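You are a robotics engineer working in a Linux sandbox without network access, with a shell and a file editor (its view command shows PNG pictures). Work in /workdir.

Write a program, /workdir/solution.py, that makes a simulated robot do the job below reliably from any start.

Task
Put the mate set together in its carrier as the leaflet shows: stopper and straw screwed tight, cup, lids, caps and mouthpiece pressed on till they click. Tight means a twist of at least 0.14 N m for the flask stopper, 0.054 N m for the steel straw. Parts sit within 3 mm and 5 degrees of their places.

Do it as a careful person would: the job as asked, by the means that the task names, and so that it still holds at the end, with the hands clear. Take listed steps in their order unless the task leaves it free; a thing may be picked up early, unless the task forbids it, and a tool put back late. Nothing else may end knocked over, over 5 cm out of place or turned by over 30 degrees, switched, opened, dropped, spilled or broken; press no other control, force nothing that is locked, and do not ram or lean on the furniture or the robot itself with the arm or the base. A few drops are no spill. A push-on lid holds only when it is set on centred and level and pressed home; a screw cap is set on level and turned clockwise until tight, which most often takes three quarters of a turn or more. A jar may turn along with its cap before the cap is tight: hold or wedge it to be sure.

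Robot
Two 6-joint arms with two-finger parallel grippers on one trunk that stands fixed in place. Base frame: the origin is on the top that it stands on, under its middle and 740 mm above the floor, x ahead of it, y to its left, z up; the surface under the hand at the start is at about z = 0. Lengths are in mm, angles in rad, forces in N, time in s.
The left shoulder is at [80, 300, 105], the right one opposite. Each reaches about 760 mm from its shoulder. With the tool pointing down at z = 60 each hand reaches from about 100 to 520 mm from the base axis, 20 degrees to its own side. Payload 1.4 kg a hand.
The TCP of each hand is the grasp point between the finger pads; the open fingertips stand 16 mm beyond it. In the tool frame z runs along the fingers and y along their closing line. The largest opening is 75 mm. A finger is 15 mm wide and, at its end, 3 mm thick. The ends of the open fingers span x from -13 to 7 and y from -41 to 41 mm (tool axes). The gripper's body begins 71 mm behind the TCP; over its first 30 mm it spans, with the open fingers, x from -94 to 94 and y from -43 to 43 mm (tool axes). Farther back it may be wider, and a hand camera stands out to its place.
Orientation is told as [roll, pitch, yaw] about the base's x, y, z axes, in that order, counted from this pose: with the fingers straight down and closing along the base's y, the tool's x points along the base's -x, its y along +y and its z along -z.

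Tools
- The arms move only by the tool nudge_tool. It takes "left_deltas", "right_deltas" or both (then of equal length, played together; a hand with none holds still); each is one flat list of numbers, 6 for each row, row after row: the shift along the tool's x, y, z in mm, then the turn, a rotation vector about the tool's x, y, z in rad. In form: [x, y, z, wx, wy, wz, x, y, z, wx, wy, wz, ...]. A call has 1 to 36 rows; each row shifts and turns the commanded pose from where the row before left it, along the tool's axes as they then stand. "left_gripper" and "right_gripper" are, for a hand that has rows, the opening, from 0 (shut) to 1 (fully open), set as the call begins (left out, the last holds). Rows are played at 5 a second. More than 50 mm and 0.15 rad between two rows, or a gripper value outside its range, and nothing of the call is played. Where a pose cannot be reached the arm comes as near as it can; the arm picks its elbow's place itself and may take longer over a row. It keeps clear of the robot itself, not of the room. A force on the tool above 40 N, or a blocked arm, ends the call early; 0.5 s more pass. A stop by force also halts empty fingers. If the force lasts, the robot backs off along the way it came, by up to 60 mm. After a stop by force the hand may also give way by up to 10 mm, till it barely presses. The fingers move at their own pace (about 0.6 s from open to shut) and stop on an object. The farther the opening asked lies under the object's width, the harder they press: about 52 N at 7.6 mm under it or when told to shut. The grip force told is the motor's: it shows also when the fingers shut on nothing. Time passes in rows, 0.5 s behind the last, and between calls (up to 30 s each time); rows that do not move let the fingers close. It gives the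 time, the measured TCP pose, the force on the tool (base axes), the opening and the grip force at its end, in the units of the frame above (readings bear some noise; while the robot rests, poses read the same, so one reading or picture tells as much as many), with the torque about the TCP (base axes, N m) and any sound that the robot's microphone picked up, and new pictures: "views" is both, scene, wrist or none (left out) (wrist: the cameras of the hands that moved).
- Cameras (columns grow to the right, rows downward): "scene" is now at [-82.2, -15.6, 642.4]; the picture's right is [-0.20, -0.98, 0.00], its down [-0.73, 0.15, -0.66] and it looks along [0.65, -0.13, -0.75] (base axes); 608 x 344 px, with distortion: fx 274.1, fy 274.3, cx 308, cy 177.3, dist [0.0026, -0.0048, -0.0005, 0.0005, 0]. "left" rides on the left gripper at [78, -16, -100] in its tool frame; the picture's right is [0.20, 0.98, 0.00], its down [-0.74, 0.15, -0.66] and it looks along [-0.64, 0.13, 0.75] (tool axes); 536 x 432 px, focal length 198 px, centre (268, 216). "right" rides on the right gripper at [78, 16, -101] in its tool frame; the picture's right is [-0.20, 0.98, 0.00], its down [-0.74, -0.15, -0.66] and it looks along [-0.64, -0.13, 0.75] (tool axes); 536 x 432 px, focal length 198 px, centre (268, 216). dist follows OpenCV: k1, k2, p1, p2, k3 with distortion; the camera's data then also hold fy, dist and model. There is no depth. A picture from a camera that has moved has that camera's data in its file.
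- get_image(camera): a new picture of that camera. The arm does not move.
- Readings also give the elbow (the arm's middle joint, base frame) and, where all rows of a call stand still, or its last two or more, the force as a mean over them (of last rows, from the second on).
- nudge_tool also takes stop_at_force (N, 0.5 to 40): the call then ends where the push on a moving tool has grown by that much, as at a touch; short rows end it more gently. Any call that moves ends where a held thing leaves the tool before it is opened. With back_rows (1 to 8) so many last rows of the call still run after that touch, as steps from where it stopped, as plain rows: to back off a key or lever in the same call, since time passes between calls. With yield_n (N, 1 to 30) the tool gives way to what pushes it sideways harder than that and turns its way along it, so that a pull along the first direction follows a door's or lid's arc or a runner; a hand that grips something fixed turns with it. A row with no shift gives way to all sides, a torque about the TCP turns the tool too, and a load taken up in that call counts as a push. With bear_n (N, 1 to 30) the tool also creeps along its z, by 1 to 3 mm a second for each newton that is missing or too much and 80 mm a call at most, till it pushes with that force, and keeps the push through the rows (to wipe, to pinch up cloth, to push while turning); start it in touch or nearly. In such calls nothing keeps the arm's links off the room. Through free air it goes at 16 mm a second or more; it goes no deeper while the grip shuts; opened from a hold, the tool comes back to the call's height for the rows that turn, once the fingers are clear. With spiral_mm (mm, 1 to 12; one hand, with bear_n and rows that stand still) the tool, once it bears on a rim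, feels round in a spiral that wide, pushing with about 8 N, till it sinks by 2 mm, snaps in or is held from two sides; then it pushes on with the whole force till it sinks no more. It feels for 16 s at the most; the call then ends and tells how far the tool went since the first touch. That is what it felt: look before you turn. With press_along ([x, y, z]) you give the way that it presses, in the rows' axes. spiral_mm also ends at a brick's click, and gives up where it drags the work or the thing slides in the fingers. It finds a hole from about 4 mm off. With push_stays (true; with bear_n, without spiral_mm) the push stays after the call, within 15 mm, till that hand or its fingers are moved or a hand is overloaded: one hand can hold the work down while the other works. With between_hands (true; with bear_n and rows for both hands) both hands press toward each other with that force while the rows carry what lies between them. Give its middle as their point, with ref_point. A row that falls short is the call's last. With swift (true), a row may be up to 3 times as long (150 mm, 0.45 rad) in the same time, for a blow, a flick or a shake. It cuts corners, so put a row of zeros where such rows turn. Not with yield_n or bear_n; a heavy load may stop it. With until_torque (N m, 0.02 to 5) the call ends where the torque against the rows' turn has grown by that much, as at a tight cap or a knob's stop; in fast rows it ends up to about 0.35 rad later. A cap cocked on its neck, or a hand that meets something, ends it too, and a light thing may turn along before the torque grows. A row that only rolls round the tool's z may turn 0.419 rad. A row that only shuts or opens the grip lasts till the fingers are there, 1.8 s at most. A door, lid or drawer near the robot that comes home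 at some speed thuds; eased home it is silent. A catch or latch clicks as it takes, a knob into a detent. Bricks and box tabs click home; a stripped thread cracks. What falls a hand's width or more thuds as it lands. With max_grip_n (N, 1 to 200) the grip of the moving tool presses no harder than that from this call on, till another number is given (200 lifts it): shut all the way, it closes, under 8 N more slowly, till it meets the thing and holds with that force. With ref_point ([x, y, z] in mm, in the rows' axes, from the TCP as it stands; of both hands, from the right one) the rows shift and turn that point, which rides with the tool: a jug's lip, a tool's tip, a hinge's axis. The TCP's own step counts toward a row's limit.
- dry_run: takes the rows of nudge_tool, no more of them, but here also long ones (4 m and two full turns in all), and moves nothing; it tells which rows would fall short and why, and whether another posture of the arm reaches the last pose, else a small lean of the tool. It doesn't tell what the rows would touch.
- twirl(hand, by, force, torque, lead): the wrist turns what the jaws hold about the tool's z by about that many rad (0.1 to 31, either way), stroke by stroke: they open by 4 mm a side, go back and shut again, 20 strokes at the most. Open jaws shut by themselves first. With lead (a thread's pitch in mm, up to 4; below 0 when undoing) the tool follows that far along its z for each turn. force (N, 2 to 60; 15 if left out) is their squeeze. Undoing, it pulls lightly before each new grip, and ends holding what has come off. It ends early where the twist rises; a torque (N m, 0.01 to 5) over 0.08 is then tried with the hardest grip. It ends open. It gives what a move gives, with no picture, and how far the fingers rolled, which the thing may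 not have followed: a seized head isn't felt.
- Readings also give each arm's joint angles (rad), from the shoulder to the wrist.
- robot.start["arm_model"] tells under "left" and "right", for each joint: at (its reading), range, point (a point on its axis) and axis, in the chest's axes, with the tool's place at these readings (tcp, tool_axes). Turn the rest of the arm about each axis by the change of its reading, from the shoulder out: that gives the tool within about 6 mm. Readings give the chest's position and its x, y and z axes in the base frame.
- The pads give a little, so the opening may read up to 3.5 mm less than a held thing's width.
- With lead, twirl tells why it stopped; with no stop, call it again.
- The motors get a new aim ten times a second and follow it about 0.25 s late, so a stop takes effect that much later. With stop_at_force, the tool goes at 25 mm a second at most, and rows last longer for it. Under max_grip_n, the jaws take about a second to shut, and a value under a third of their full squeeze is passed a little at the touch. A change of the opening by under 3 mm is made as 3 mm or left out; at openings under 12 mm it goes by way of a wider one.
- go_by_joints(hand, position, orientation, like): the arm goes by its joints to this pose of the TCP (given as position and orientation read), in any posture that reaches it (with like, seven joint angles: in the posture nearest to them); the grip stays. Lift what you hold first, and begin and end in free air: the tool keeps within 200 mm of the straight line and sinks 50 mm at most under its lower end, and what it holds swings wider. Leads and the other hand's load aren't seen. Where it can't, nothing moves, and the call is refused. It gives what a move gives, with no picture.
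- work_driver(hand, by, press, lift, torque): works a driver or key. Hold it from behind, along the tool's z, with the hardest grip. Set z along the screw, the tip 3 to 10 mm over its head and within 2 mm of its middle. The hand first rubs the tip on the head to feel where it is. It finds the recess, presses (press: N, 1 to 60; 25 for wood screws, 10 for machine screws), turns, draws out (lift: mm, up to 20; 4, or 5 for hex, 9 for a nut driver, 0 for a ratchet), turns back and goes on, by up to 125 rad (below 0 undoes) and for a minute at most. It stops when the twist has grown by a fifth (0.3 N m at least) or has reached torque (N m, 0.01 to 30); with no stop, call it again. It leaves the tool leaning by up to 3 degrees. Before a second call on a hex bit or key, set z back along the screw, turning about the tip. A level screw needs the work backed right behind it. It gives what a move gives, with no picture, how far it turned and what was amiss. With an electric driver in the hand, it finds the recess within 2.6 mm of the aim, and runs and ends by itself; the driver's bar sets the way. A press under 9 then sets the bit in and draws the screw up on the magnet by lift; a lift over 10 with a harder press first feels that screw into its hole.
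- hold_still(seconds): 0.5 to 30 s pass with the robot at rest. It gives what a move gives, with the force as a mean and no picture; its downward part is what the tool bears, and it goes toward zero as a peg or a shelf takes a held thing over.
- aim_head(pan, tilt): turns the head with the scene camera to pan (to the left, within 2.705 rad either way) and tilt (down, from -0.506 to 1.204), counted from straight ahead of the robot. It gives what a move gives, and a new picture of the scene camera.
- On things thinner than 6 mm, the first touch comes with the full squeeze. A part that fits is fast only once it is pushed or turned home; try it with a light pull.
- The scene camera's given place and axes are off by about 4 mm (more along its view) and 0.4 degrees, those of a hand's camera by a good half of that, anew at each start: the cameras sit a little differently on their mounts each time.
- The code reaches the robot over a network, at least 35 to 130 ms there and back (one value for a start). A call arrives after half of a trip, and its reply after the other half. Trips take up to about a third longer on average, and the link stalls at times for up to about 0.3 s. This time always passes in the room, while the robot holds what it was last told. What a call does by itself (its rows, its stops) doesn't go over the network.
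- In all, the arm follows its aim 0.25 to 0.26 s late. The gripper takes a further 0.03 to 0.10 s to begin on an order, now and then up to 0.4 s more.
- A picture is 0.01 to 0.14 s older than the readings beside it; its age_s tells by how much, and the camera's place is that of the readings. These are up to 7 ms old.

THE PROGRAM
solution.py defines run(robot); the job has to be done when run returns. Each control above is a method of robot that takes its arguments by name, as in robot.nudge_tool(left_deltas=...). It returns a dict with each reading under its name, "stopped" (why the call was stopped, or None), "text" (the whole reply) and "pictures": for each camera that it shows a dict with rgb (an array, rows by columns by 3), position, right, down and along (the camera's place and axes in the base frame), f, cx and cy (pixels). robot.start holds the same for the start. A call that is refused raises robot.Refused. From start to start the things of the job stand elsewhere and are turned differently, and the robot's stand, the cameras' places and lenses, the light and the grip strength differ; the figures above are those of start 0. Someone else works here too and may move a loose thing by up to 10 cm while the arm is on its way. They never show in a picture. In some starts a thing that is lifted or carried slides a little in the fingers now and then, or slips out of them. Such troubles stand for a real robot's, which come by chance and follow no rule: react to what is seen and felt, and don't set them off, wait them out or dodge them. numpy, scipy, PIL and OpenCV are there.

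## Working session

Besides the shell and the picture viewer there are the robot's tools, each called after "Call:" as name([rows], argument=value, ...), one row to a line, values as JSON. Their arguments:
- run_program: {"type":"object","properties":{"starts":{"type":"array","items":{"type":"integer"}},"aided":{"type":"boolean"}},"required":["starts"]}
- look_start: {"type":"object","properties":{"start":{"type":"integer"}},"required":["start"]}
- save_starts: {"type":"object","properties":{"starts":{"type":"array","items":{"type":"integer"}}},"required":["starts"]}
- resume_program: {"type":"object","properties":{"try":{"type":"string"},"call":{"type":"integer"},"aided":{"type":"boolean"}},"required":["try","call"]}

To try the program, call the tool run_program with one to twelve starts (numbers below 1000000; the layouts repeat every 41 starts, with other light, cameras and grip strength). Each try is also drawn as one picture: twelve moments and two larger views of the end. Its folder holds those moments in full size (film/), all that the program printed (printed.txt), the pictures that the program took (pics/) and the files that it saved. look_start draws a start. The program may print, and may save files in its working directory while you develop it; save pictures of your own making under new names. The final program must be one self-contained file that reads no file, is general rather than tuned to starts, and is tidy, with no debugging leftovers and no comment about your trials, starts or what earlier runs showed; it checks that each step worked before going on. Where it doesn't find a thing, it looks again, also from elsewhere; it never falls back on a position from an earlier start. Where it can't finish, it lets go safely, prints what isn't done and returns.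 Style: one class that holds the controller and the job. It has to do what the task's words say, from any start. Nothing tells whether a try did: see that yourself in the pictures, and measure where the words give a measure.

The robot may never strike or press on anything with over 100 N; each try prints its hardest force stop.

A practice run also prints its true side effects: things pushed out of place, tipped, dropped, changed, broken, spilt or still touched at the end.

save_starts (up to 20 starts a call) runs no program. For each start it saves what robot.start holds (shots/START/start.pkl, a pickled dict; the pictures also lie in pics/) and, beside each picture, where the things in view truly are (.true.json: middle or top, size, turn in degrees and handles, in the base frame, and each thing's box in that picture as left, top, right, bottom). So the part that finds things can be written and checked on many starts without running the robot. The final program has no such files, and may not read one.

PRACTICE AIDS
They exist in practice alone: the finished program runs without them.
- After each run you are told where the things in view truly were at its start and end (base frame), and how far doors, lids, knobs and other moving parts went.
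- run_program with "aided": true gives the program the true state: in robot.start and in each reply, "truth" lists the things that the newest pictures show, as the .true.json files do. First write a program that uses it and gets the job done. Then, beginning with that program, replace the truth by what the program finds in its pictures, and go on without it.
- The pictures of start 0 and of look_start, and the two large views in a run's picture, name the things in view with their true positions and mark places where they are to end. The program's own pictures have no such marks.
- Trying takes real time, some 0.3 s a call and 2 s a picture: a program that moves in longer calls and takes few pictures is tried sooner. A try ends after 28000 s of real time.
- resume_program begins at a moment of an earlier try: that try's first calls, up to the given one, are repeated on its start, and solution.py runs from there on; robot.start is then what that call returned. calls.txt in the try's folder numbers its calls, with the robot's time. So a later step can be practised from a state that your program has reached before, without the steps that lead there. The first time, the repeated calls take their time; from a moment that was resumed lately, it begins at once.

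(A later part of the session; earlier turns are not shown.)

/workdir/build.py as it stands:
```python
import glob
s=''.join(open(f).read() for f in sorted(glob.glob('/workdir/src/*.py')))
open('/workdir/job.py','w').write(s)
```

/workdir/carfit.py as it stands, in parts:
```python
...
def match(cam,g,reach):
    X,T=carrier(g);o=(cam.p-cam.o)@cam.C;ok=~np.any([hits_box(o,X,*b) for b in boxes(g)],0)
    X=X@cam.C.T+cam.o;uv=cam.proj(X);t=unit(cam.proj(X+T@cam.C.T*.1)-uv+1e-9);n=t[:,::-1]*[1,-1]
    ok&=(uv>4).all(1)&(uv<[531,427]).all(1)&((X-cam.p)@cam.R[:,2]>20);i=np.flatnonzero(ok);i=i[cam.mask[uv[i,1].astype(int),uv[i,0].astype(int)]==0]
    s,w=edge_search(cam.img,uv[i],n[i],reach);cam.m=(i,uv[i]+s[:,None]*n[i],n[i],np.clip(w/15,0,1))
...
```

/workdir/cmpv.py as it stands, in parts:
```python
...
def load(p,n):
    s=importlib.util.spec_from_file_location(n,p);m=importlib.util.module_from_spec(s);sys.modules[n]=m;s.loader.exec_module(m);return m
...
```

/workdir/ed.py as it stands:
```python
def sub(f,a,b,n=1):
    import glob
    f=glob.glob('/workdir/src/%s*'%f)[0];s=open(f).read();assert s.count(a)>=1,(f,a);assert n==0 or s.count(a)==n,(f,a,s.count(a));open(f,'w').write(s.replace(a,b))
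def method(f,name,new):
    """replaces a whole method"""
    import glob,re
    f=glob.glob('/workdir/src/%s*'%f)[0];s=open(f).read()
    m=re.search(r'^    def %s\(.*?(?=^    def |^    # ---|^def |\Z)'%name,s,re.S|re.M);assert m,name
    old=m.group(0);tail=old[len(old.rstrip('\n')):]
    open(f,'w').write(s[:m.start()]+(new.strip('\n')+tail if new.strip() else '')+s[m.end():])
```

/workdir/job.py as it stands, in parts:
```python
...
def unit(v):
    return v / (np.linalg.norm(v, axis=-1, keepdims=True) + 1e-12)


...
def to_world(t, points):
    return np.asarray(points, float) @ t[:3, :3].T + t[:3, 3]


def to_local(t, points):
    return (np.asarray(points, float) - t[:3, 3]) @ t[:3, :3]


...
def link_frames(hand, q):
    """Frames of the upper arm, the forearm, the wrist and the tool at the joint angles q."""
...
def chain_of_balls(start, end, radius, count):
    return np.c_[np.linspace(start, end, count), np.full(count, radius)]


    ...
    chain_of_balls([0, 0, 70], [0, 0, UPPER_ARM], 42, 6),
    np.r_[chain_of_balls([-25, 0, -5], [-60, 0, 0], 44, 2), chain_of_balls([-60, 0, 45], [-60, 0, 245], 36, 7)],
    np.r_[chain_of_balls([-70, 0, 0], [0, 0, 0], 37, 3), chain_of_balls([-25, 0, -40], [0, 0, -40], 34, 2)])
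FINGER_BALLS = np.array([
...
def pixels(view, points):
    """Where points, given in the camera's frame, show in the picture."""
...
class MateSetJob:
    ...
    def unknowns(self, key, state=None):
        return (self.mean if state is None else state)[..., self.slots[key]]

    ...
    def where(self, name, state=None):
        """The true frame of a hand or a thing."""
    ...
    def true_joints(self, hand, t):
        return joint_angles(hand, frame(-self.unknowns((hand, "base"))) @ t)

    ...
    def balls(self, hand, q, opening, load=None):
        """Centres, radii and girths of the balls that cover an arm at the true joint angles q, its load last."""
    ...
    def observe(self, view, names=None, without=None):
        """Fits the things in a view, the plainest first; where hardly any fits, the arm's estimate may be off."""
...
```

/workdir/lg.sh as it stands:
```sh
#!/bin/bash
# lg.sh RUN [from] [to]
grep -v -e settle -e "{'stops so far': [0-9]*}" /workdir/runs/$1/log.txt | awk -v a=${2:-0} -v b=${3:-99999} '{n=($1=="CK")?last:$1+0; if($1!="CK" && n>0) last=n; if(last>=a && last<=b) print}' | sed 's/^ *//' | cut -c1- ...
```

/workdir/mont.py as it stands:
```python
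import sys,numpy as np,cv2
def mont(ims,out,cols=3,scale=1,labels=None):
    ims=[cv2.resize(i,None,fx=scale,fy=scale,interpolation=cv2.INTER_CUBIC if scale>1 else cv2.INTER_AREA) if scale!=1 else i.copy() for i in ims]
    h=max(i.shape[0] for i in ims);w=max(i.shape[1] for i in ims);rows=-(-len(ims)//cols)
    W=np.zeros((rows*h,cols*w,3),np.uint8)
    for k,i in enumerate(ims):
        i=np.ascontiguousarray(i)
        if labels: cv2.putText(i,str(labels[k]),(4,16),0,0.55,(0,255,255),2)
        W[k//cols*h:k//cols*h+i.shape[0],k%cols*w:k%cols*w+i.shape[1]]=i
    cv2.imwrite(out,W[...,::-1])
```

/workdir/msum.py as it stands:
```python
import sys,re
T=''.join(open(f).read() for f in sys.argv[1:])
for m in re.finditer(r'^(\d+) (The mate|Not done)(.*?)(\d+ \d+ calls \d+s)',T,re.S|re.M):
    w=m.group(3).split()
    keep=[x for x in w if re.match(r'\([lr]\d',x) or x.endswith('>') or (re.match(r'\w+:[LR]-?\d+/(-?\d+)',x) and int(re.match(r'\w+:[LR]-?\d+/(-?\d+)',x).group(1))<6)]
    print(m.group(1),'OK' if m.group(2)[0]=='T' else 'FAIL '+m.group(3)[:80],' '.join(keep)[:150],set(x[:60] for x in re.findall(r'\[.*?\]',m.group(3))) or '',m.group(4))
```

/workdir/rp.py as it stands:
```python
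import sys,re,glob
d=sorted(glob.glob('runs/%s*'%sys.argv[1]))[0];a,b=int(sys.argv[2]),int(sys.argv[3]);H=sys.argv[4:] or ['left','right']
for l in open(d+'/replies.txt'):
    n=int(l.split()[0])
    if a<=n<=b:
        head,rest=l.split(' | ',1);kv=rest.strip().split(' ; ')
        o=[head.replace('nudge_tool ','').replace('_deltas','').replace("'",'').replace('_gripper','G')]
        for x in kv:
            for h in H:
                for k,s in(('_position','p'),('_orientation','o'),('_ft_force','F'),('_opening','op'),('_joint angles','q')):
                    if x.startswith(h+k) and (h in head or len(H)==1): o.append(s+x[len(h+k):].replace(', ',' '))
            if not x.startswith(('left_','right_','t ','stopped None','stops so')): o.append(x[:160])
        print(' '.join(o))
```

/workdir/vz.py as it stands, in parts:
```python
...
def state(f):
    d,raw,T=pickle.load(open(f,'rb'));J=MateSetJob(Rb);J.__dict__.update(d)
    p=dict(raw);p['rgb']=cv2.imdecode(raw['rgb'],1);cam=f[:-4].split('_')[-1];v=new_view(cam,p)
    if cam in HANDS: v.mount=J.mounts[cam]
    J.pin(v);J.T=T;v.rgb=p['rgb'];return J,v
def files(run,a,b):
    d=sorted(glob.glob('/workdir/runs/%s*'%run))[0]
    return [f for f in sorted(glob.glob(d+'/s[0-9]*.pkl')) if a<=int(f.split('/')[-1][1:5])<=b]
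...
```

```bash
cd /workdir && cat > /tmp/f2.py <<'EOF'
import sys; sys.path.insert(0,'/workdir')
from vz import *
for f in files('045_start322',160,290):
    d,raw,T=pickle.load(open(f,'rb'))
    s=str(T['flask']['centre'])+str(T['flask'].get('yaw'))+str(T['flask']['tilt'])
    if s!=globals().get('p'): print(f[-16:],s)
    p=s
EOF
python /tmp/f2.py; python rp.py 045_start322 235 256 right | grep -o "^[0-9]* \|q \[.*" | paste - - | tail -18; grep "the arm was blocked;" runs/*/log.txt | cut -c1-200
```

```text
2/s0160_left.pkl [213.0, -76.0, 107.0]35.00
239 	q [0.747 0.902 0.0 0.637 1.197 1.517 -0.033]
240 	q [0.747 0.897 0.0 0.627 1.197 1.522 -0.028]
241 	q [0.745 0.901 0.0 0.628 1.197 1.513 -0.035]
242 	q [0.747 0.892 0.0 0.641 1.187 1.518 -0.035]
243 	q [0.747 0.892 0.0 0.641 1.187 1.518 -0.035]
244 	q [0.744 0.897 0.0 0.642 1.182 1.517 -0.03]
245 	q [0.744 0.906 0.0 0.616 1.204 1.515 -0.033]
246 	q [0.744 0.892 0.0 0.648 1.187 1.518 -0.033]
247 	q [0.742 0.916 0.0 0.609 1.201 1.515 -0.038]
248 	q [0.742 0.916 0.0 0.609 1.201 1.515 -0.038]
249 	q [0.744 0.913 0.0 0.611 1.203 1.517 -0.031]
250 	q [0.742 0.883 0.0 0.661 1.176 1.518 -0.033]
251 	q [0.744 0.895 0.0 0.648 1.185 1.524 -0.033]
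252 	q [0.744 0.923 0.0 0.564 1.232 1.515 -0.037]
253 	q [0.744 0.923 0.0 0.564 1.232 1.515 -0.037]
254 	q [0.744 0.902 0.0 0.627 1.197 1.517 -0.035]
255 	q [0.744 0.901 0.0 0.627 1.197 1.517 -0.035]
256 	q [0.742 0.888 0.0 0.679 1.161 1.517 -0.035]
runs/038_start110/log.txt:    857 !! stopped in row 31 (left hand): the arm was blocked; the commanded pose is now the measured one
```

```bash
cd /workdir && cat > /tmp/f3.py <<'EOF'
import sys; sys.path.insert(0,'/workdir')
from vz import *
J,v=state('/workdir/runs/045_start322/s0193_left.pkl')
J.observe(v)
k=3
im=cv2.resize(v.rgb,None,fx=k,fy=k,interpolation=cv2.INTER_CUBIC)
c,r,g=J.balls('right',J.true_joints('right',J.where('right')),12.6)
for p,rr in list(zip(c,r))[:20]:
    a=to_local(v.lens,p[None]);px=pixels(v,a)[0]*k+1
    cv2.circle(im,tuple(px.round().astype(int).tolist()),int(k*v.focal[0]*rr/a[0,2]),(0,255,0),1)
im=im[::-1,::-1] if False else im
cv2.imwrite('/workdir/v/a.png',im[0:1000,100:1200,::-1][::-1,::-1] if False else im[:,:,::-1][250:1250,450:1550])
EOF
python /tmp/f3.py
```

```text
(no output)
```

View /workdir/v/a.png

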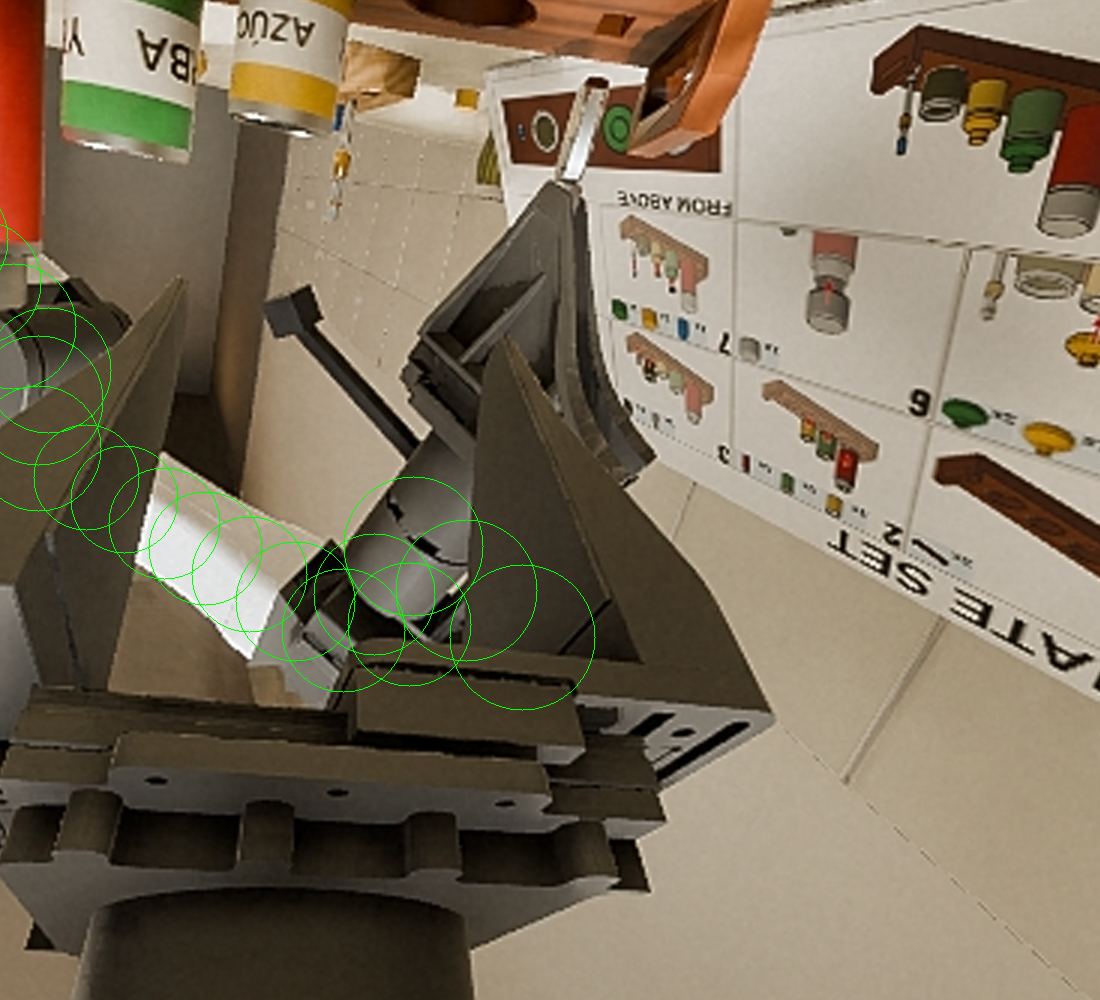

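```bash
cd /workdir && cat > /tmp/f4.py <<'EOF'
import sys; sys.path.insert(0,'/workdir')
from vz import *
rng=np.random.default_rng(1)
rows=[]
F=[f for d in sorted(glob.glob('/workdir/runs/045_start3[12]*')) for f in sorted(glob.glob(d+'/s[0-9]*.pkl'))[::3]]
for f in F:
    d,raw,T=pickle.load(open(f,'rb'));cam=f[:-4].split('_')[-1]
    lens=np.eye(4);lens[:3,:3]=np.c_[raw['right'],raw['down'],raw['along']];lens[:3,3]=raw['position']
    for h in HANDS:
        if h==cam: continue
        L=link_frames(h,d['joints'][h])[1]
        a=to_local(lens,L[:3,3]);e=to_local(L,lens[:3,3])
        if a[2]>100 and abs(a[0]/a[2])<.8 and abs(a[1]/a[2])<.45 and np.linalg.norm(a)<520: rows.append((f,h,np.linalg.norm(a),unit(e),a[1]/a[2]))
pickle.dump(rows,open('/tmp/elb.pkl','wb'));print(len(rows),len(F))
EOF
cat > /tmp/f5.py <<'EOF'
import sys; sys.path.insert(0,'/workdir')
from vz import *
rows=pickle.load(open('/tmp/elb.pkl','rb'))
rows=[r for r in rows if 'scene' in r[0] or r[4]<-0.1]
rows.sort(key=lambda r:r[2]);ch=[]
for r in rows:
    if all(r[3]@c[3]<0.9 for c in ch): ch.append(r)
ims=[];Ls=[]
for f,h,dist,e,_ in ch[:12]:
    J,v=state(f);q=J.true_joints(h,J.where(h));L=link_frames(h,q)[1];L[:3,3]+=J.unknowns((h,'base'))
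    a=to_local(v.lens,L[None,:3,3]);c=pixels(v,a)[0];k=150/(v.focal[0]*110/a[0,2]);M=np.array([[k,0,150-k*c[0]],[0,k,150-k*c[1]]])
    im=cv2.warpAffine(v.rgb,M,(300,300),flags=cv2.INTER_CUBIC);im=(255*(im/255)**0.7).astype(np.uint8)
    P=lambda p: (np.c_[pixels(v,to_local(v.lens,to_world(L,p))),np.ones(len(p))]@M.T).round().astype(np.int32)
    an=np.linspace(0,2*np.pi,30)
    for y,col in ((-50,(255,0,0)),(50,(0,255,0))): cv2.polylines(im,[P(np.c_[35*np.cos(an),np.full(30,y),35*np.sin(an)])],True,col,1)
    cv2.polylines(im,[P(np.array([[0,0,0],[-60,0,0],[-60,0,100]]))],False,(0,255,255),1)
    ims.append(im);Ls.append('%s %d %s'%(h,dist,np.round(e,1).tolist()))
mont(ims,'v/a.png',4,1,Ls)
EOF
python /tmp/f4.py && python /tmp/f5.py
```

```text
65 1052
```

View /workdir/v/a.png

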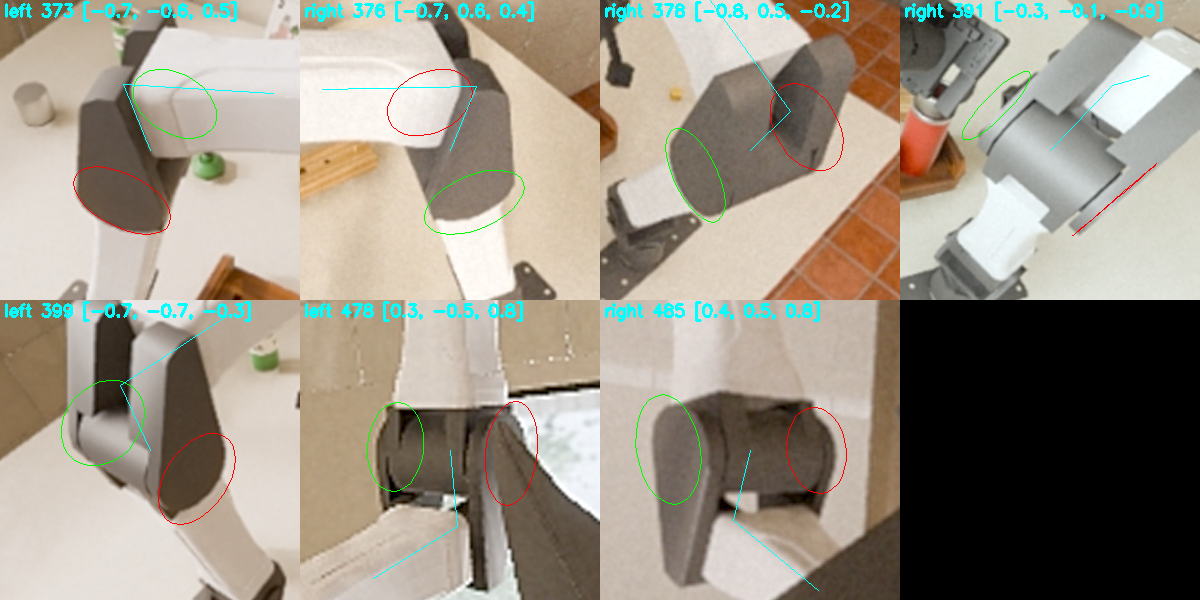

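```bash
cd /workdir && cp o1.txt o1_old.txt; cp o2.txt o2_old.txt; cat > /tmp/e2.py <<'EOF'
from ed import *
sub('10','''    np.r_[chain_of_balls([-25, 0, -5], [-60, 0, 0], 44, 2), chain_of_balls([-60, 0, 45], [-60, 0, 245], 36, 7)],
''','''    np.r_[chain_of_balls([0, -24, 0], [-56, -24, 6], 42, 3), chain_of_balls([0, 24, 0], [-56, 24, 6], 42, 3),
          chain_of_balls([-60, 0, 45], [-60, 0, 245], 36, 7)],
''')
EOF
python /tmp/e2.py && python build.py; nproc; (python mock.py $(seq 0 20) > o1.txt & python mock.py $(seq 21 40) > o2.txt; wait); python msum.py o1.txt o2.txt | grep -c " OK"; python msum.py o1.txt o2.txt | grep -v " OK" | cut -c1-200 | head
```

```text
2
39
```

```bash
cd /workdir && cat msum.py; python msum.py o1.txt o2.txt | cut -c1-60 | awk '{printf "%s ", $1} END{print ""}'; tail -5 o1.txt | cut -c1-200; tail -5 o2.txt | cut -c1-200; grep -n -i "setback\|Not done" o1.txt o2.txt | cut -c1-160 | head -20; echo old; grep -n -i "setback\|Not done" o1_old.txt o2_old.txt | cut -c1-160 | head
```

```text
import sys,re
T=''.join(open(f).read() for f in sys.argv[1:])
for m in re.finditer(r'^(\d+) (The mate|Not done)(.*?)(\d+ \d+ calls \d+s)',T,re.S|re.M):
    w=m.group(3).split()
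    keep=[x for x in w if re.match(r'\([lr]\d',x) or x.endswith('>') or (re.match(r'\w+:[LR]-?\d+/(-?\d+)',x) and int(re.match(r'\w+:[LR]-?\d+/(-?\d+)',x).group(1))<6)]
    print(m.group(1),'OK' if m.group(2)[0]=='T' else 'FAIL '+m.group(3)[:80],' '.join(keep)[:150],set(x[:60] for x in re.findall(r'\[.*?\]',m.group(3))) or '',m.group(4))
0 1 2 3 4 5 6 7 8 9 10 11 12 13 14 15 16 18 19 20 21 22 23 24 25 26 27 28 29 30 31 32 33 34 35 37 38 39 40 
    sti:R3/14 yti:L4/14 ffl:R6/14 ffi:R3/14 mcu:L3/13 sst:R3/13 (l2.0) sst:L6/13 (l1.2h) yli:R2/14 gli:L5/12 scu:L7/8 mmo:R4/13 yca:R2/14 gca:L4/12 268 2519 calls 10s
19 The mate set is put together.
    sti:R3/14 yti:L5/13 ffl:L9/13 ffi:R4/13 mcu:R8/6 sst:R3/13 (l2.0) sst:L5/13> sst:R6/13 (r0.8h) yli:R7/5 gli:L5/12 scu:R7/5 mmo:R4/13 yca:R2/14 gca:L7/12 292 2776 calls 11s
20 The mate set is put together.
    sti:R3/14 yti:R4/14 ffl:L10/12 ffi:R3/13 mcu:R3/14 sst:R4/13 (l2.0) sst:R5/13 (r1.2h) yli:R7/8 gli:L7/12 scu:R7/8 mmo:R4/13 yca:R2/14 gca:L7/12 278 2765 calls 12s
    sti:R3/13 yti:L3/14 ffl:L6/14 ffi:L3/13 mcu:R3/14 sst:R5/12 (l2.0) sst:L6/13 (r1.6h) yli:R3/14 gli:L5/13 scu:L6/8 mmo:R5/11 yca:R2/13 gca:L4/13 275 2685 calls 9s
39 The mate set is put together.
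    sti:R3/14 yti:L3/13 ffl:L6/14 ffi:R3/14 mcu:R6/9 sst:R5/12 (l2.0) sst:R5/13 (r1.6h) yli:R2/14 gli:L5/13 scu:R6/8 mmo:R5/12 yca:R2/14 gca:L7/11 280 2813 calls 11s
40 The mate set is put together.
    sti:R4/14 yti:L3/14 ffl:L6/14 ffi:R3/13 mcu:R3/13 sst:R3/13 (r2.0) sst:L5/14 (r1.6h) yli:R2/13 gli:L2/14> gli:R5/12 scu:L6/8 mmo:R4/13 yca:R2/14 gca:L2/14> gca:R4/13 302 2907 calls 17s
o1.txt:35:17 Setback: no way to bring the mate cup to its place.
o2.txt:31:36 Setback: no way to bring the yerba tin to its place.
o2.txt:32:Setback: no way to bring the yerba tin to its place.
o2.txt:33:Setback: no way to bring the yerba tin to its place.
old
```

```bash
cd /workdir && sed -n 35,39p o1.txt | cut -c1-300; sed -n 31,38p o2.txt | cut -c1-300; echo OLD; grep -A1 "^17 " o1_old.txt | cut -c1-300;  grep -A1 "^36 " o2_old.txt | cut -c1-300; python msum.py o1.txt o2.txt > /tmp/n.txt;  python msum.py o1_old.txt o2_old.txt > /tmp/o.txt; awk '{for(i=3;i<=NF-3;i++) if($i!~/^\(/ || $i!~/h\)|2\.0|1\.[0-9]\)/) s=s" "$i; if(s) print $1 s; s=""}' /tmp/n.txt | tr '\n' ';'; echo; echo OLD;  awk '{for(i=3;i<=NF-3;i++) if($i!~/^\(/ || $i!~/h\)|2\.0|1\.[0-9]\)/) s=s" "$i; if(s) print $1 s; s=""}' /tmp/o.txt | tr '\n' ';'; echo; echo "no holder:"; grep -v "h)" /tmp/n.txt | cut -c1-100; echo OLD; grep -v "h)" /tmp/o.txt | cut -c1-100
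```

```text
17 Setback: no way to bring the mate cup to its place.
The mate set is put together.
    sti:R3/14 yti:L3/14 ffl:L6/14 ffi:R3/13 [no way to bring the mate cup to its place] mcu:R0/4> mcu:R3/14 sst:R4/12 (l2.0) sst:R6/13 (r1.2h) yli:R2/14 gli:L5/13 scu:R6/7 mmo:R5/12 yca:R4/13 gca:L4/13 289 2775 calls 13s
18 The mate set is put together.
    sti:R3/14 yti:L4/14 ffl:R6/14 ffi:R3/14 mcu:L3/13 sst:R3/13 (l2.0) sst:L6/13 (l1.2h) yli:R2/14 gli:L5/12 scu:L7/8 mmo:R4/13 yca:R2/14 gca:L4/12 268 2519 calls 10s
36 Setback: no way to bring the yerba tin to its place.
Setback: no way to bring the yerba tin to its place.
Setback: no way to bring the yerba tin to its place.
The mate set is put together.
    sti:R3/14 [no way to bring the yerba tin to its place] [no way to bring the yerba tin to its place] [no way to bring the yerba tin to its place] ffl:L4/10 yti:L6/13 ffi:R4/13 mcu:L3/13 sst:R6/12 (l2.0) sst:R5/14 (r1.6h) yli:R2/14 gli:L5/13 scu:L6/8 mmo:R6/11 yca:L2/14 gca:L4/13 287 2916 calls 12
37 The mate set is put together.
    sti:R3/14 yti:L4/13 ffl:L5/14 ffi:L3/13 mcu:R3/13 sst:R3/13 (r2.0) sst:L6/13 (l0.8h) yli:R2/14 gli:L1/13 scu:L7/5 mmo:R4/13 yca:R3/14 gca:L6/12> gca:R5/12 284 2646 calls 11s
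38 The mate set is put together.
OLD
17 The mate set is put together.
    sti:R3/14 yti:L3/14 ffl:L6/14 ffi:R3/13 [no way to bring the mate cup to its place] mcu:R0/4> mcu:R3/14 sst:R4/12 (l2.0) sst:R6/13 (r1.2h) yli:R2/14 gli:L5/13 scu:R6/7 mmo:R5/12 yca:R4/13 gca:L4/13 283 2733 calls 13s
36 The mate set is put together.
    sti:R3/14 [no way to bring the yerba tin to its place] [no way to bring the yerba tin to its place] [no way to bring the yerba tin to its place] ffl:L4/10 yti:L6/13 ffi:R4/13 mcu:L3/13 sst:R6/12 (l2.0) sst:R5/14 (r1.6h) yli:R2/14 gli:L5/13 scu:L6/8 mmo:R6/11 yca:L2/14 gca:L4/13 281 2874 calls 13
0 gli:L2/14> 287;1 268;2 274;3 272;4 271;5 yca:R4/13> 278;6 269;7 263;8 278;9 mcu:R9/11> yli:R0/5 gli:L1/13> 298;10 269;11 gli:L2/14> 277;12 yca:R2/14> sst:L5/14> (l0.4W24) scu:L5/14> scu:R7/-3 gca:R7/5 379;13 sst:L5/14> 286;14 271;15 gli:L2/14> 286;16 272;18 268;19 sst:L5/13> yli:R7/5 scu:R7/5 292;20 278;21 264;22 267;23 yli:R8/8> gli:L4/13> 296;24 276;25 276;26 260;27 269;28 277;29 265;30 scu:L7/5 263;31 270;32 262;33 273;34 yca:R8/3> 286;35 mcu:R7/12> 282;37 scu:L7/5 gca:L6/12> 284;38 275;39 280;40 gli:L2/14> gca:L2/14> 302;
OLD
0 gli:L2/14> 281;1 262;2 268;3 266;4 265;5 yca:R4/13> 272;6 263;7 257;8 273;9 mcu:R9/11> yli:R0/5 gli:L1/13> 292;10 263;11 gli:L2/14> 271;12 yca:R2/14> sst:L5/14> (l0.4W24) scu:L5/14> scu:R7/-3 gca:R7/5 373;13 sst:L5/14> 280;14 265;15 gli:L2/14> 280;16 266;17 mcu:R0/4> {'[no way to bring the mate cup to its place]'} 283;18 262;19 sst:L5/13> yli:R7/5 scu:R7/5 286;20 272;21 258;22 261;23 yli:R8/8> gli:L4/13> 290;24 270;25 270;26 254;27 263;28 271;29 259;30 scu:L7/5 256;31 264;32 256;33 267;34 yca:R8/3> 280;35 mcu:R7/12> 276;36 {'[no way to bring the yerba tin to its place]'} 281;37 scu:L7/5 gca:L6/12> 278;38 269;39 274;40 gli:L2/14>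 gca:L2/14> 296;
no holder:
12 OK yca:R2/14> (r2.0) sst:L5/14> (l0.4W24) scu:L5/14> scu:R7/-3 gca:R7/5  379 3688 calls 20s
OLD
12 OK yca:R2/14> (r2.0) sst:L5/14> (l0.4W24) scu:L5/14> scu:R7/-3 gca:R7/5  373 3637 calls 21s
```

```bash
cd /workdir && echo ---320; ./lg.sh 045_start320 300 470 | grep -v "^CK" | cut -c1-150 | head -24; echo ...; ./lg.sh 045_start320 880 1060 | grep -v "^CK" | cut -c1-150 | head -22; echo ---315; ./lg.sh 045_start315 780 990 | grep -v "^CK" | cut -c1-150 | head -26
```

```text
---320
318 straw lined up 2 cams off [-0.1  0.3 10.6] lean 0.1 true [0. 4.] dz 10.8 tilt 1
321 straw lowered F[3. 5. 4.] T[-0.02  0.02  0.  ] op 14.0 g 32 off [1.4 0.2 7.7] lean 0.7 true [0. 4.] dz 7.8 tilt 1
338 straw lined up 2 cams off [-0.2 -0.3 11.3] lean 0.3 true [-1.  5.] dz 11.8 tilt 2
341 straw lowered F[-1. -2. -0.] T[ 0.06  0.   -0.02] op 14.0 g 32 off [ 0.5 -0.3  7.4] lean 0.6 true [-1.  5.] dz 7.8 tilt 2
350 straw lined up 2 cams off [-0.5  0.  12.2] lean 0.5 true [0. 4.] dz 12.8 tilt 2
353 straw lowered F[-1. -2.  1.] T[ 0.04 -0.03 -0.06] op 14.0 g 32 off [ 0.5 -0.6  7. ] lean 1.0 true [0. 4.] dz 7.8 tilt 1
374 straw lined up 2 cams off [-0.2 -0.  10.9] lean 0.2 true [-1.  6.] dz 10.8 tilt 3
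377 straw lowered F[-3. -7. -2.] T[ 0.08  0.01 -0.03] op 14.0 g 32 off [0.  0.7 6.9] lean 0.2 true [-1.  6.] dz 7.8 tilt 3
405 straw lined up 2 cams off [ 0.1 -1.5 10.1] lean 0.2 true [3. 5.] dz 9.8 tilt 3
408 straw lowered F[0. 1. 2.] T[ 0.06  0.   -0.02] op 14.0 g 32 off [-1.  -1.4  7.5] lean 0.4 true [3. 4.] dz 7.8 tilt 3
410 SETBACK straw : the straw does not go into its place |  | missed set()
430 straw lined up 2 cams off [-528.  -214.4  -48.9] lean 2.6 true [ 171. -543.] dz -25.2 tilt 1
436 straw lowered F[-1.  0.  1.] T[ 0.   -0.06  0.03] op 14.0 g 32 off [-526.7 -214.5  -74.7] lean 2.8 true [ 172. -543.] dz -50.2 tilt 1
437 straw delivered off [-526.3 -215.5  -74. ] lean 2.9 true [ 172. -543.] dz -50.2 tilt 1
442 ASSEMBLE straw
443 plan right merit 11.7 [ 394.8  -390.46   92.04   -0.26    0.6 ] [236.26 147.08 141.89   1.6    0.6 ] filter 0.1s
458 picked F[-0.  1. -1.] T[ 0.02 -0.02  0.01] op 14.0 g 33 straw yaw -96 z 42 tilt 2 xy [401.0, -390.0] pinch [ 0.2 -0.1 72.6]
...
880 PRESSED steel cup push 17
880 steel cup DONE off [-0.2  0.5  0.7] lean 0.7 true [0. 0.] dz 0.0 tilt 0
880 ASSEMBLE mouthpiece
881 plan right merit 11.0 [ 393.37 -440.56   49.87   -0.4     0.6 ] [232.86 146.59 193.02   1.2    0.6 ] straw 0.2s
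896 picked F[ 0.  0. -1.] T[-0.02 -0.05 -0.02] op 12.2 g 32 mouthpiece yaw -96 z 63 tilt 1 xy [397.0, -440.0] pinch [-0.9  0.4  8.1]
899 SLIP? mouthpiece 0 moved [-4.2  1.6  1.3] turn 7.8 err [ 1.2 -2.2  0.7] lean 8.7 true 1
903 SLIP? mouthpiece 0 moved [-1.3  0.5  0.2] turn 1.9 err [ 1.4 -3.4  0.6] lean 2.3 true 8
908 SLIP? mouthpiece 0 moved [-0.3  0.3  0.1] turn 0.7 err [ 0.7 -4.3  0.6] lean 0.8 true 11
908 mouthpiece lined up 1 cams off [ 0.1 -0.3 15.5] lean 0.7 true [2. 3.] dz 14.2 tilt 11
911 mouthpiece lowered F[-1. -1.  2.] T[-0.01 -0.02  0.  ] op 12.2 g 32 off [-2.   0.1 14.5] lean 0.6 true [2. 3.] dz 13.2 tilt 11
912 SLIP? mouthpiece 0 moved [-0.2  0.3  0. ] turn 0.4 err [ 0.6 -4.3  0.5] lean 1.1 true 11
915 SLIP? mouthpiece 0 moved [-0.1  0.1  0. ] turn 0.9 err [ 0.1 -4.1  0.6] lean 1.9 true 12
918 SLIP? mouthpiece 0 moved [ 0.5 -0.5 -0.4] turn 1.3 err [ 0.9 -3.9  0.1] lean 1.4 true 11
923 SLIP? mouthpiece 0 moved [-0.3  0.1  0.1] turn 0.5 err [ 0.5 -3.5  0.3] lean 0.1 true 12
923 mouthpiece lined up 2 cams off [-0.3  0.3 16.7] lean 0.5 true [1. 2.] dz 15.2 tilt 12
926 mouthpiece lowered F[-2. -4. -1.] T[ 0.05 -0.08 -0.02] op 12.2 g 32 off [-2.7  0.8 14.2] lean 0.4 true [0. 2.] dz 12.2 tilt 12
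927 SLIP? mouthpiece 0 moved [-0.1  0.1  0.2] turn 1.4 err [ 0.2 -4.1  0.4] lean 1.3 true 12
930 SLIP? mouthpiece 0 moved [ 0.   0.3 -0. ] turn 0.6 err [ 0.5 -4.3  0.4] lean 1.5 true 12
935 SLIP? mouthpiece 0 moved [ 0.1  0.3 -0. ] turn 0.3 err [ 0.3 -3.9  0.7] lean 0.8 true 11
935 mouthpiece lined up 2 cams off [-0.4 -0.1 19.2] lean 0.4 true [2. 2.] dz 17.2 tilt 11
939 mouthpiece lowered F[-1. -1.  1.] T[ 0.04 -0.04 -0.02] op 12.2 g 33 off [-1.5  0.1 14.7] lean 0.5 true [2. 2.] dz 13.2 tilt 11
940 SLIP? mouthpiece 0 moved [-0.   0.3 -0. ] turn 0.1 err [-0.3 -3.8  0.4] lean 0.9 true 11
---315
780 green lid delivered off [ 0.2 -0.2  1.4] lean 0.3 true [-1.  0.] dz 0.7 tilt 0
786 !! {'heard': 'snap'}
792 PRESSED green lid push 22
792 green lid DONE off [ 0.3 -0.   0. ] lean 0.4 true [0. 0.] dz -0.3 tilt 0
792 ASSEMBLE steel cup
793 plan left merit 7.9 [465.5   -1.71  42.33  -0.64   0.7 ] [ 175.04 -162.47  213.25   -1.33    0.7 ] flask 0.3s
809 picked F[-0.  1. -2.] T[-0.04  0.01 -0.02] op 56.2 g 35 steel cup yaw -147 z 25 tilt 1 xy [469.0, 1.0] pinch [ 0.  -0.  29.9]
825 steel cup lined up 1 cams off [ 0.4  0.2 31.1] lean 0.2 true [ 1. -1.] dz 30.0 tilt 0
828 steel cup lowered F[-2.  2. -0.] T[-0.03 -0.01 -0.08] op 56.2 g 34 off [ 0.1  1.5 28.9] lean 0.5 true [1. 0.] dz 28.0 tilt 1
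846 steel cup lined up 1 cams off [ 0.   0.2 30.6] lean 0.3 true [ 2. -1.] dz 30.0 tilt 0
849 steel cup lowered F[-0.  3. -4.] T[-0.13  0.08  0.02] op 56.2 g 34 off [-0.4  0.1 29. ] lean 0.3 true [ 1. -1.] dz 28.0 tilt 0
861 steel cup lined up 1 cams off [-0.1  0.4 31.1] lean 0.2 true [2. 0.] dz 30.0 tilt 0
864 steel cup lowered F[ 1. -5.  5.] T[0.04 0.02 0.02] op 56.2 g 35 off [-0.8  0.9 29.3] lean 0.1 true [1. 0.] dz 28.0 tilt 0
879 steel cup lined up 1 cams off [ 0.3  0.2 31.3] lean 0.2 true [ 1. -1.] dz 30.0 tilt 0
882 steel cup lowered F[-1.  1. -1.] T[-0.06  0.   -0.01] op 56.2 g 34 off [ 1.3  0.4 28.7] lean 0.3 true [ 1. -3.] dz 28.0 tilt 0
893 steel cup lined up 1 cams off [-0.3 -0.1 30.5] lean 0.1 true [ 1. -1.] dz 29.0 tilt 0
896 steel cup lowered F[-1.  2.  0.] T[-0.05  0.01  0.02] op 56.2 g 34 off [ 0.7  0.4 28.7] lean 0.1 true [ 1. -2.] dz 28.0 tilt 0
905 steel cup lined up 1 cams off [ 0.  -0.4 30.8] lean 0.0 true [ 1. -1.] dz 30.0 tilt 0
908 steel cup lowered F[-0.  2. -1.] T[-0.07 -0.01  0.  ] op 56.2 g 34 off [-1.7  0.1 28.2] lean 0.4 true [0. 1.] dz 27.0 tilt 0
910 UNPRESSED steel cup push 3
910 SETBACK steel cup : the steel cup does not go into its place |  | missed set()
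916 steel cup lined up 1 cams off [ -37.9  336.8 -163.7] lean 0.5 true [295. 168.] dz -165.0 tilt 1
919 steel cup lowered F[-0.  0.  4.] T[-0.01  0.06 -0.01] op 56.2 g 35 off [ -37.3  337.4 -171. ] lean 0.6 true [296. 167.] dz -171.0 tilt 0
919 steel cup delivered off [ -37.3  337.4 -171. ] lean 0.6 true [296. 167.] dz -171.0 tilt 0
924 ASSEMBLE steel cup
925 plan left merit 7.9 [470.42  -2.39  42.22  -0.63   0.7 ] [ 175.48 -163.18  213.03   -1.33    0.7 ] flask 0.2s
```

```bash
cd /workdir && python - <<'EOF'
import re,glob,collections
C=collections.defaultdict(list)
for d in sorted(glob.glob('runs/04[245]*')):
    n=collections.Counter()
    for l in open(d+'/log.txt'):
        m=re.match(r' *\d+ (.*) lined up (\d) cams off \[ *(\S+) +(\S+)',l)
        if m and abs(float(m[3]))<20 and abs(float(m[4]))<20: n[m[1]]+=1
    for k,v in n.items(): C[k].append((v,d[-3:]))
for k,v in C.items(): print(k, sorted(collections.Counter(x for x,_ in v).items()), [x for x in v if x[0]>4])
EOF
./lg.sh 045_start315 925 1000 | grep "steel cup" | cut -c1-130 | head; grep -n -i "trial\|debug\|earlier run\|layout\|truth\|open(" job.py | head; head -24 job.py
```

```text
sugar tin [(1, 35), (2, 1)] []
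yerba tin [(1, 36)] []
flask [(1, 33), (2, 2), (3, 1)] []
filter [(1, 33), (2, 2), (3, 1)] []
mate cup [(1, 36)] []
straw [(1, 27), (2, 7), (3, 1), (7, 1)] [(7, '320')]
stopper [(1, 36)] []
yellow lid [(1, 36)] []
green lid [(1, 36)] []
steel cup [(1, 31), (2, 4), (7, 1)] [(7, '315')]
mouthpiece [(1, 33), (2, 2), (10, 1)] [(10, '320')]
yellow cap [(1, 36)] []
green cap [(1, 33), (2, 3)] []
938 picked F[ 0.  0. -1.] T[-0.04  0.01 -0.02] op 56.4 g 35 steel cup yaw -147 z 27 tilt 1 xy [475.0, -3.0] pinch [-0.3  0.1 32.6]
953 steel cup lined up 1 cams off [ 0.1 -0.2 30.6] lean 0.2 true [ 0. -1.] dz 29.0 tilt 0
960 steel cup lowered F[-0.  1. -1.] T[-0.09 -0.03 -0.02] op 56.4 g 35 off [-1.   0.4  3. ] lean 0.4 true [0. 0.] dz 1.0 tilt 0
961 steel cup delivered off [-1.4  0.1  2.2] lean 0.2 true [0. 0.] dz 1.0 tilt 0
971 PRESSED steel cup push 17
971 steel cup DONE off [-0.3  0.   0.4] lean 0.2 true [0. 0.] dz 0.0 tilt 0
CK steel cup call 971 2554s wait 2332 cpu 136 t 2134 rss 321
1112:        for trial in range(patience):
1113:            if trial % 30 == 0 and ranked[0][0] > -1000 and (trial >= 60 or ranked[0][0] > -30):
1117:            way = ways[ranked[min(int(self.rng.exponential(2 + trial / 60)), len(ranked) - 1)][1]].copy()
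"""Puts the mate set together in its carrier, in the order of the leaflet.

One Kalman filter holds the errors of both arms, of the three cameras and the places of all things.  It is fed by
fitting the known shapes of the things to the edges in the pictures.  Hand poses are (x, y, z, yaw, tilt) in the
corrected base frame; lengths are in mm and angles in rad.
"""
import contextlib
import copy
import re
from types import SimpleNamespace

import cv2
import numpy as np
from scipy.linalg import block_diag
from scipy.spatial import ConvexHull
from scipy.spatial.transform import Rotation

DEG = np.pi / 180
UP = np.array([0.0, 0.0, 1.0])
CIRCLE = np.array([[np.cos(angle), np.sin(angle), 0] for angle in np.arange(12) * np.pi / 6])


# ---------------------------------------------------------------------------------------------------------- geometry
```

```bash
cd /workdir && sed -i 's/for trial in range(patience)/for turn in range(patience)/; s/if trial % 30 == 0 and ranked\[0\]\[0\] > -1000 and (trial >= 60/if turn % 30 == 0 and ranked[0][0] > -1000 and (turn >= 60/; s/exponential(2 + trial \/ 60)/exponential(2 + turn \/ 60)/' src/40_motion.py && python build.py && grep -c trial job.py; awk 'length>120' job.py | wc -l; python mock.py smoke | cut -c1-120 | tail -2; python mock.py 3 | cut -c1-100 | head -1; python -m pyflakes job.py 2>&1 | head -3; cp job.py solution.py; cp -r src src_final1; md5sum solution.py
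```

```text
0
0
    12 identify flask 1 views [(67, 0, 0), (25, 90, 17), (-1, 90, -71)]  

3 The mate set is put together.
python3.13: No module named pyflakes
fd970f921174ccd88ac7dd8ac8753709  solution.py
```

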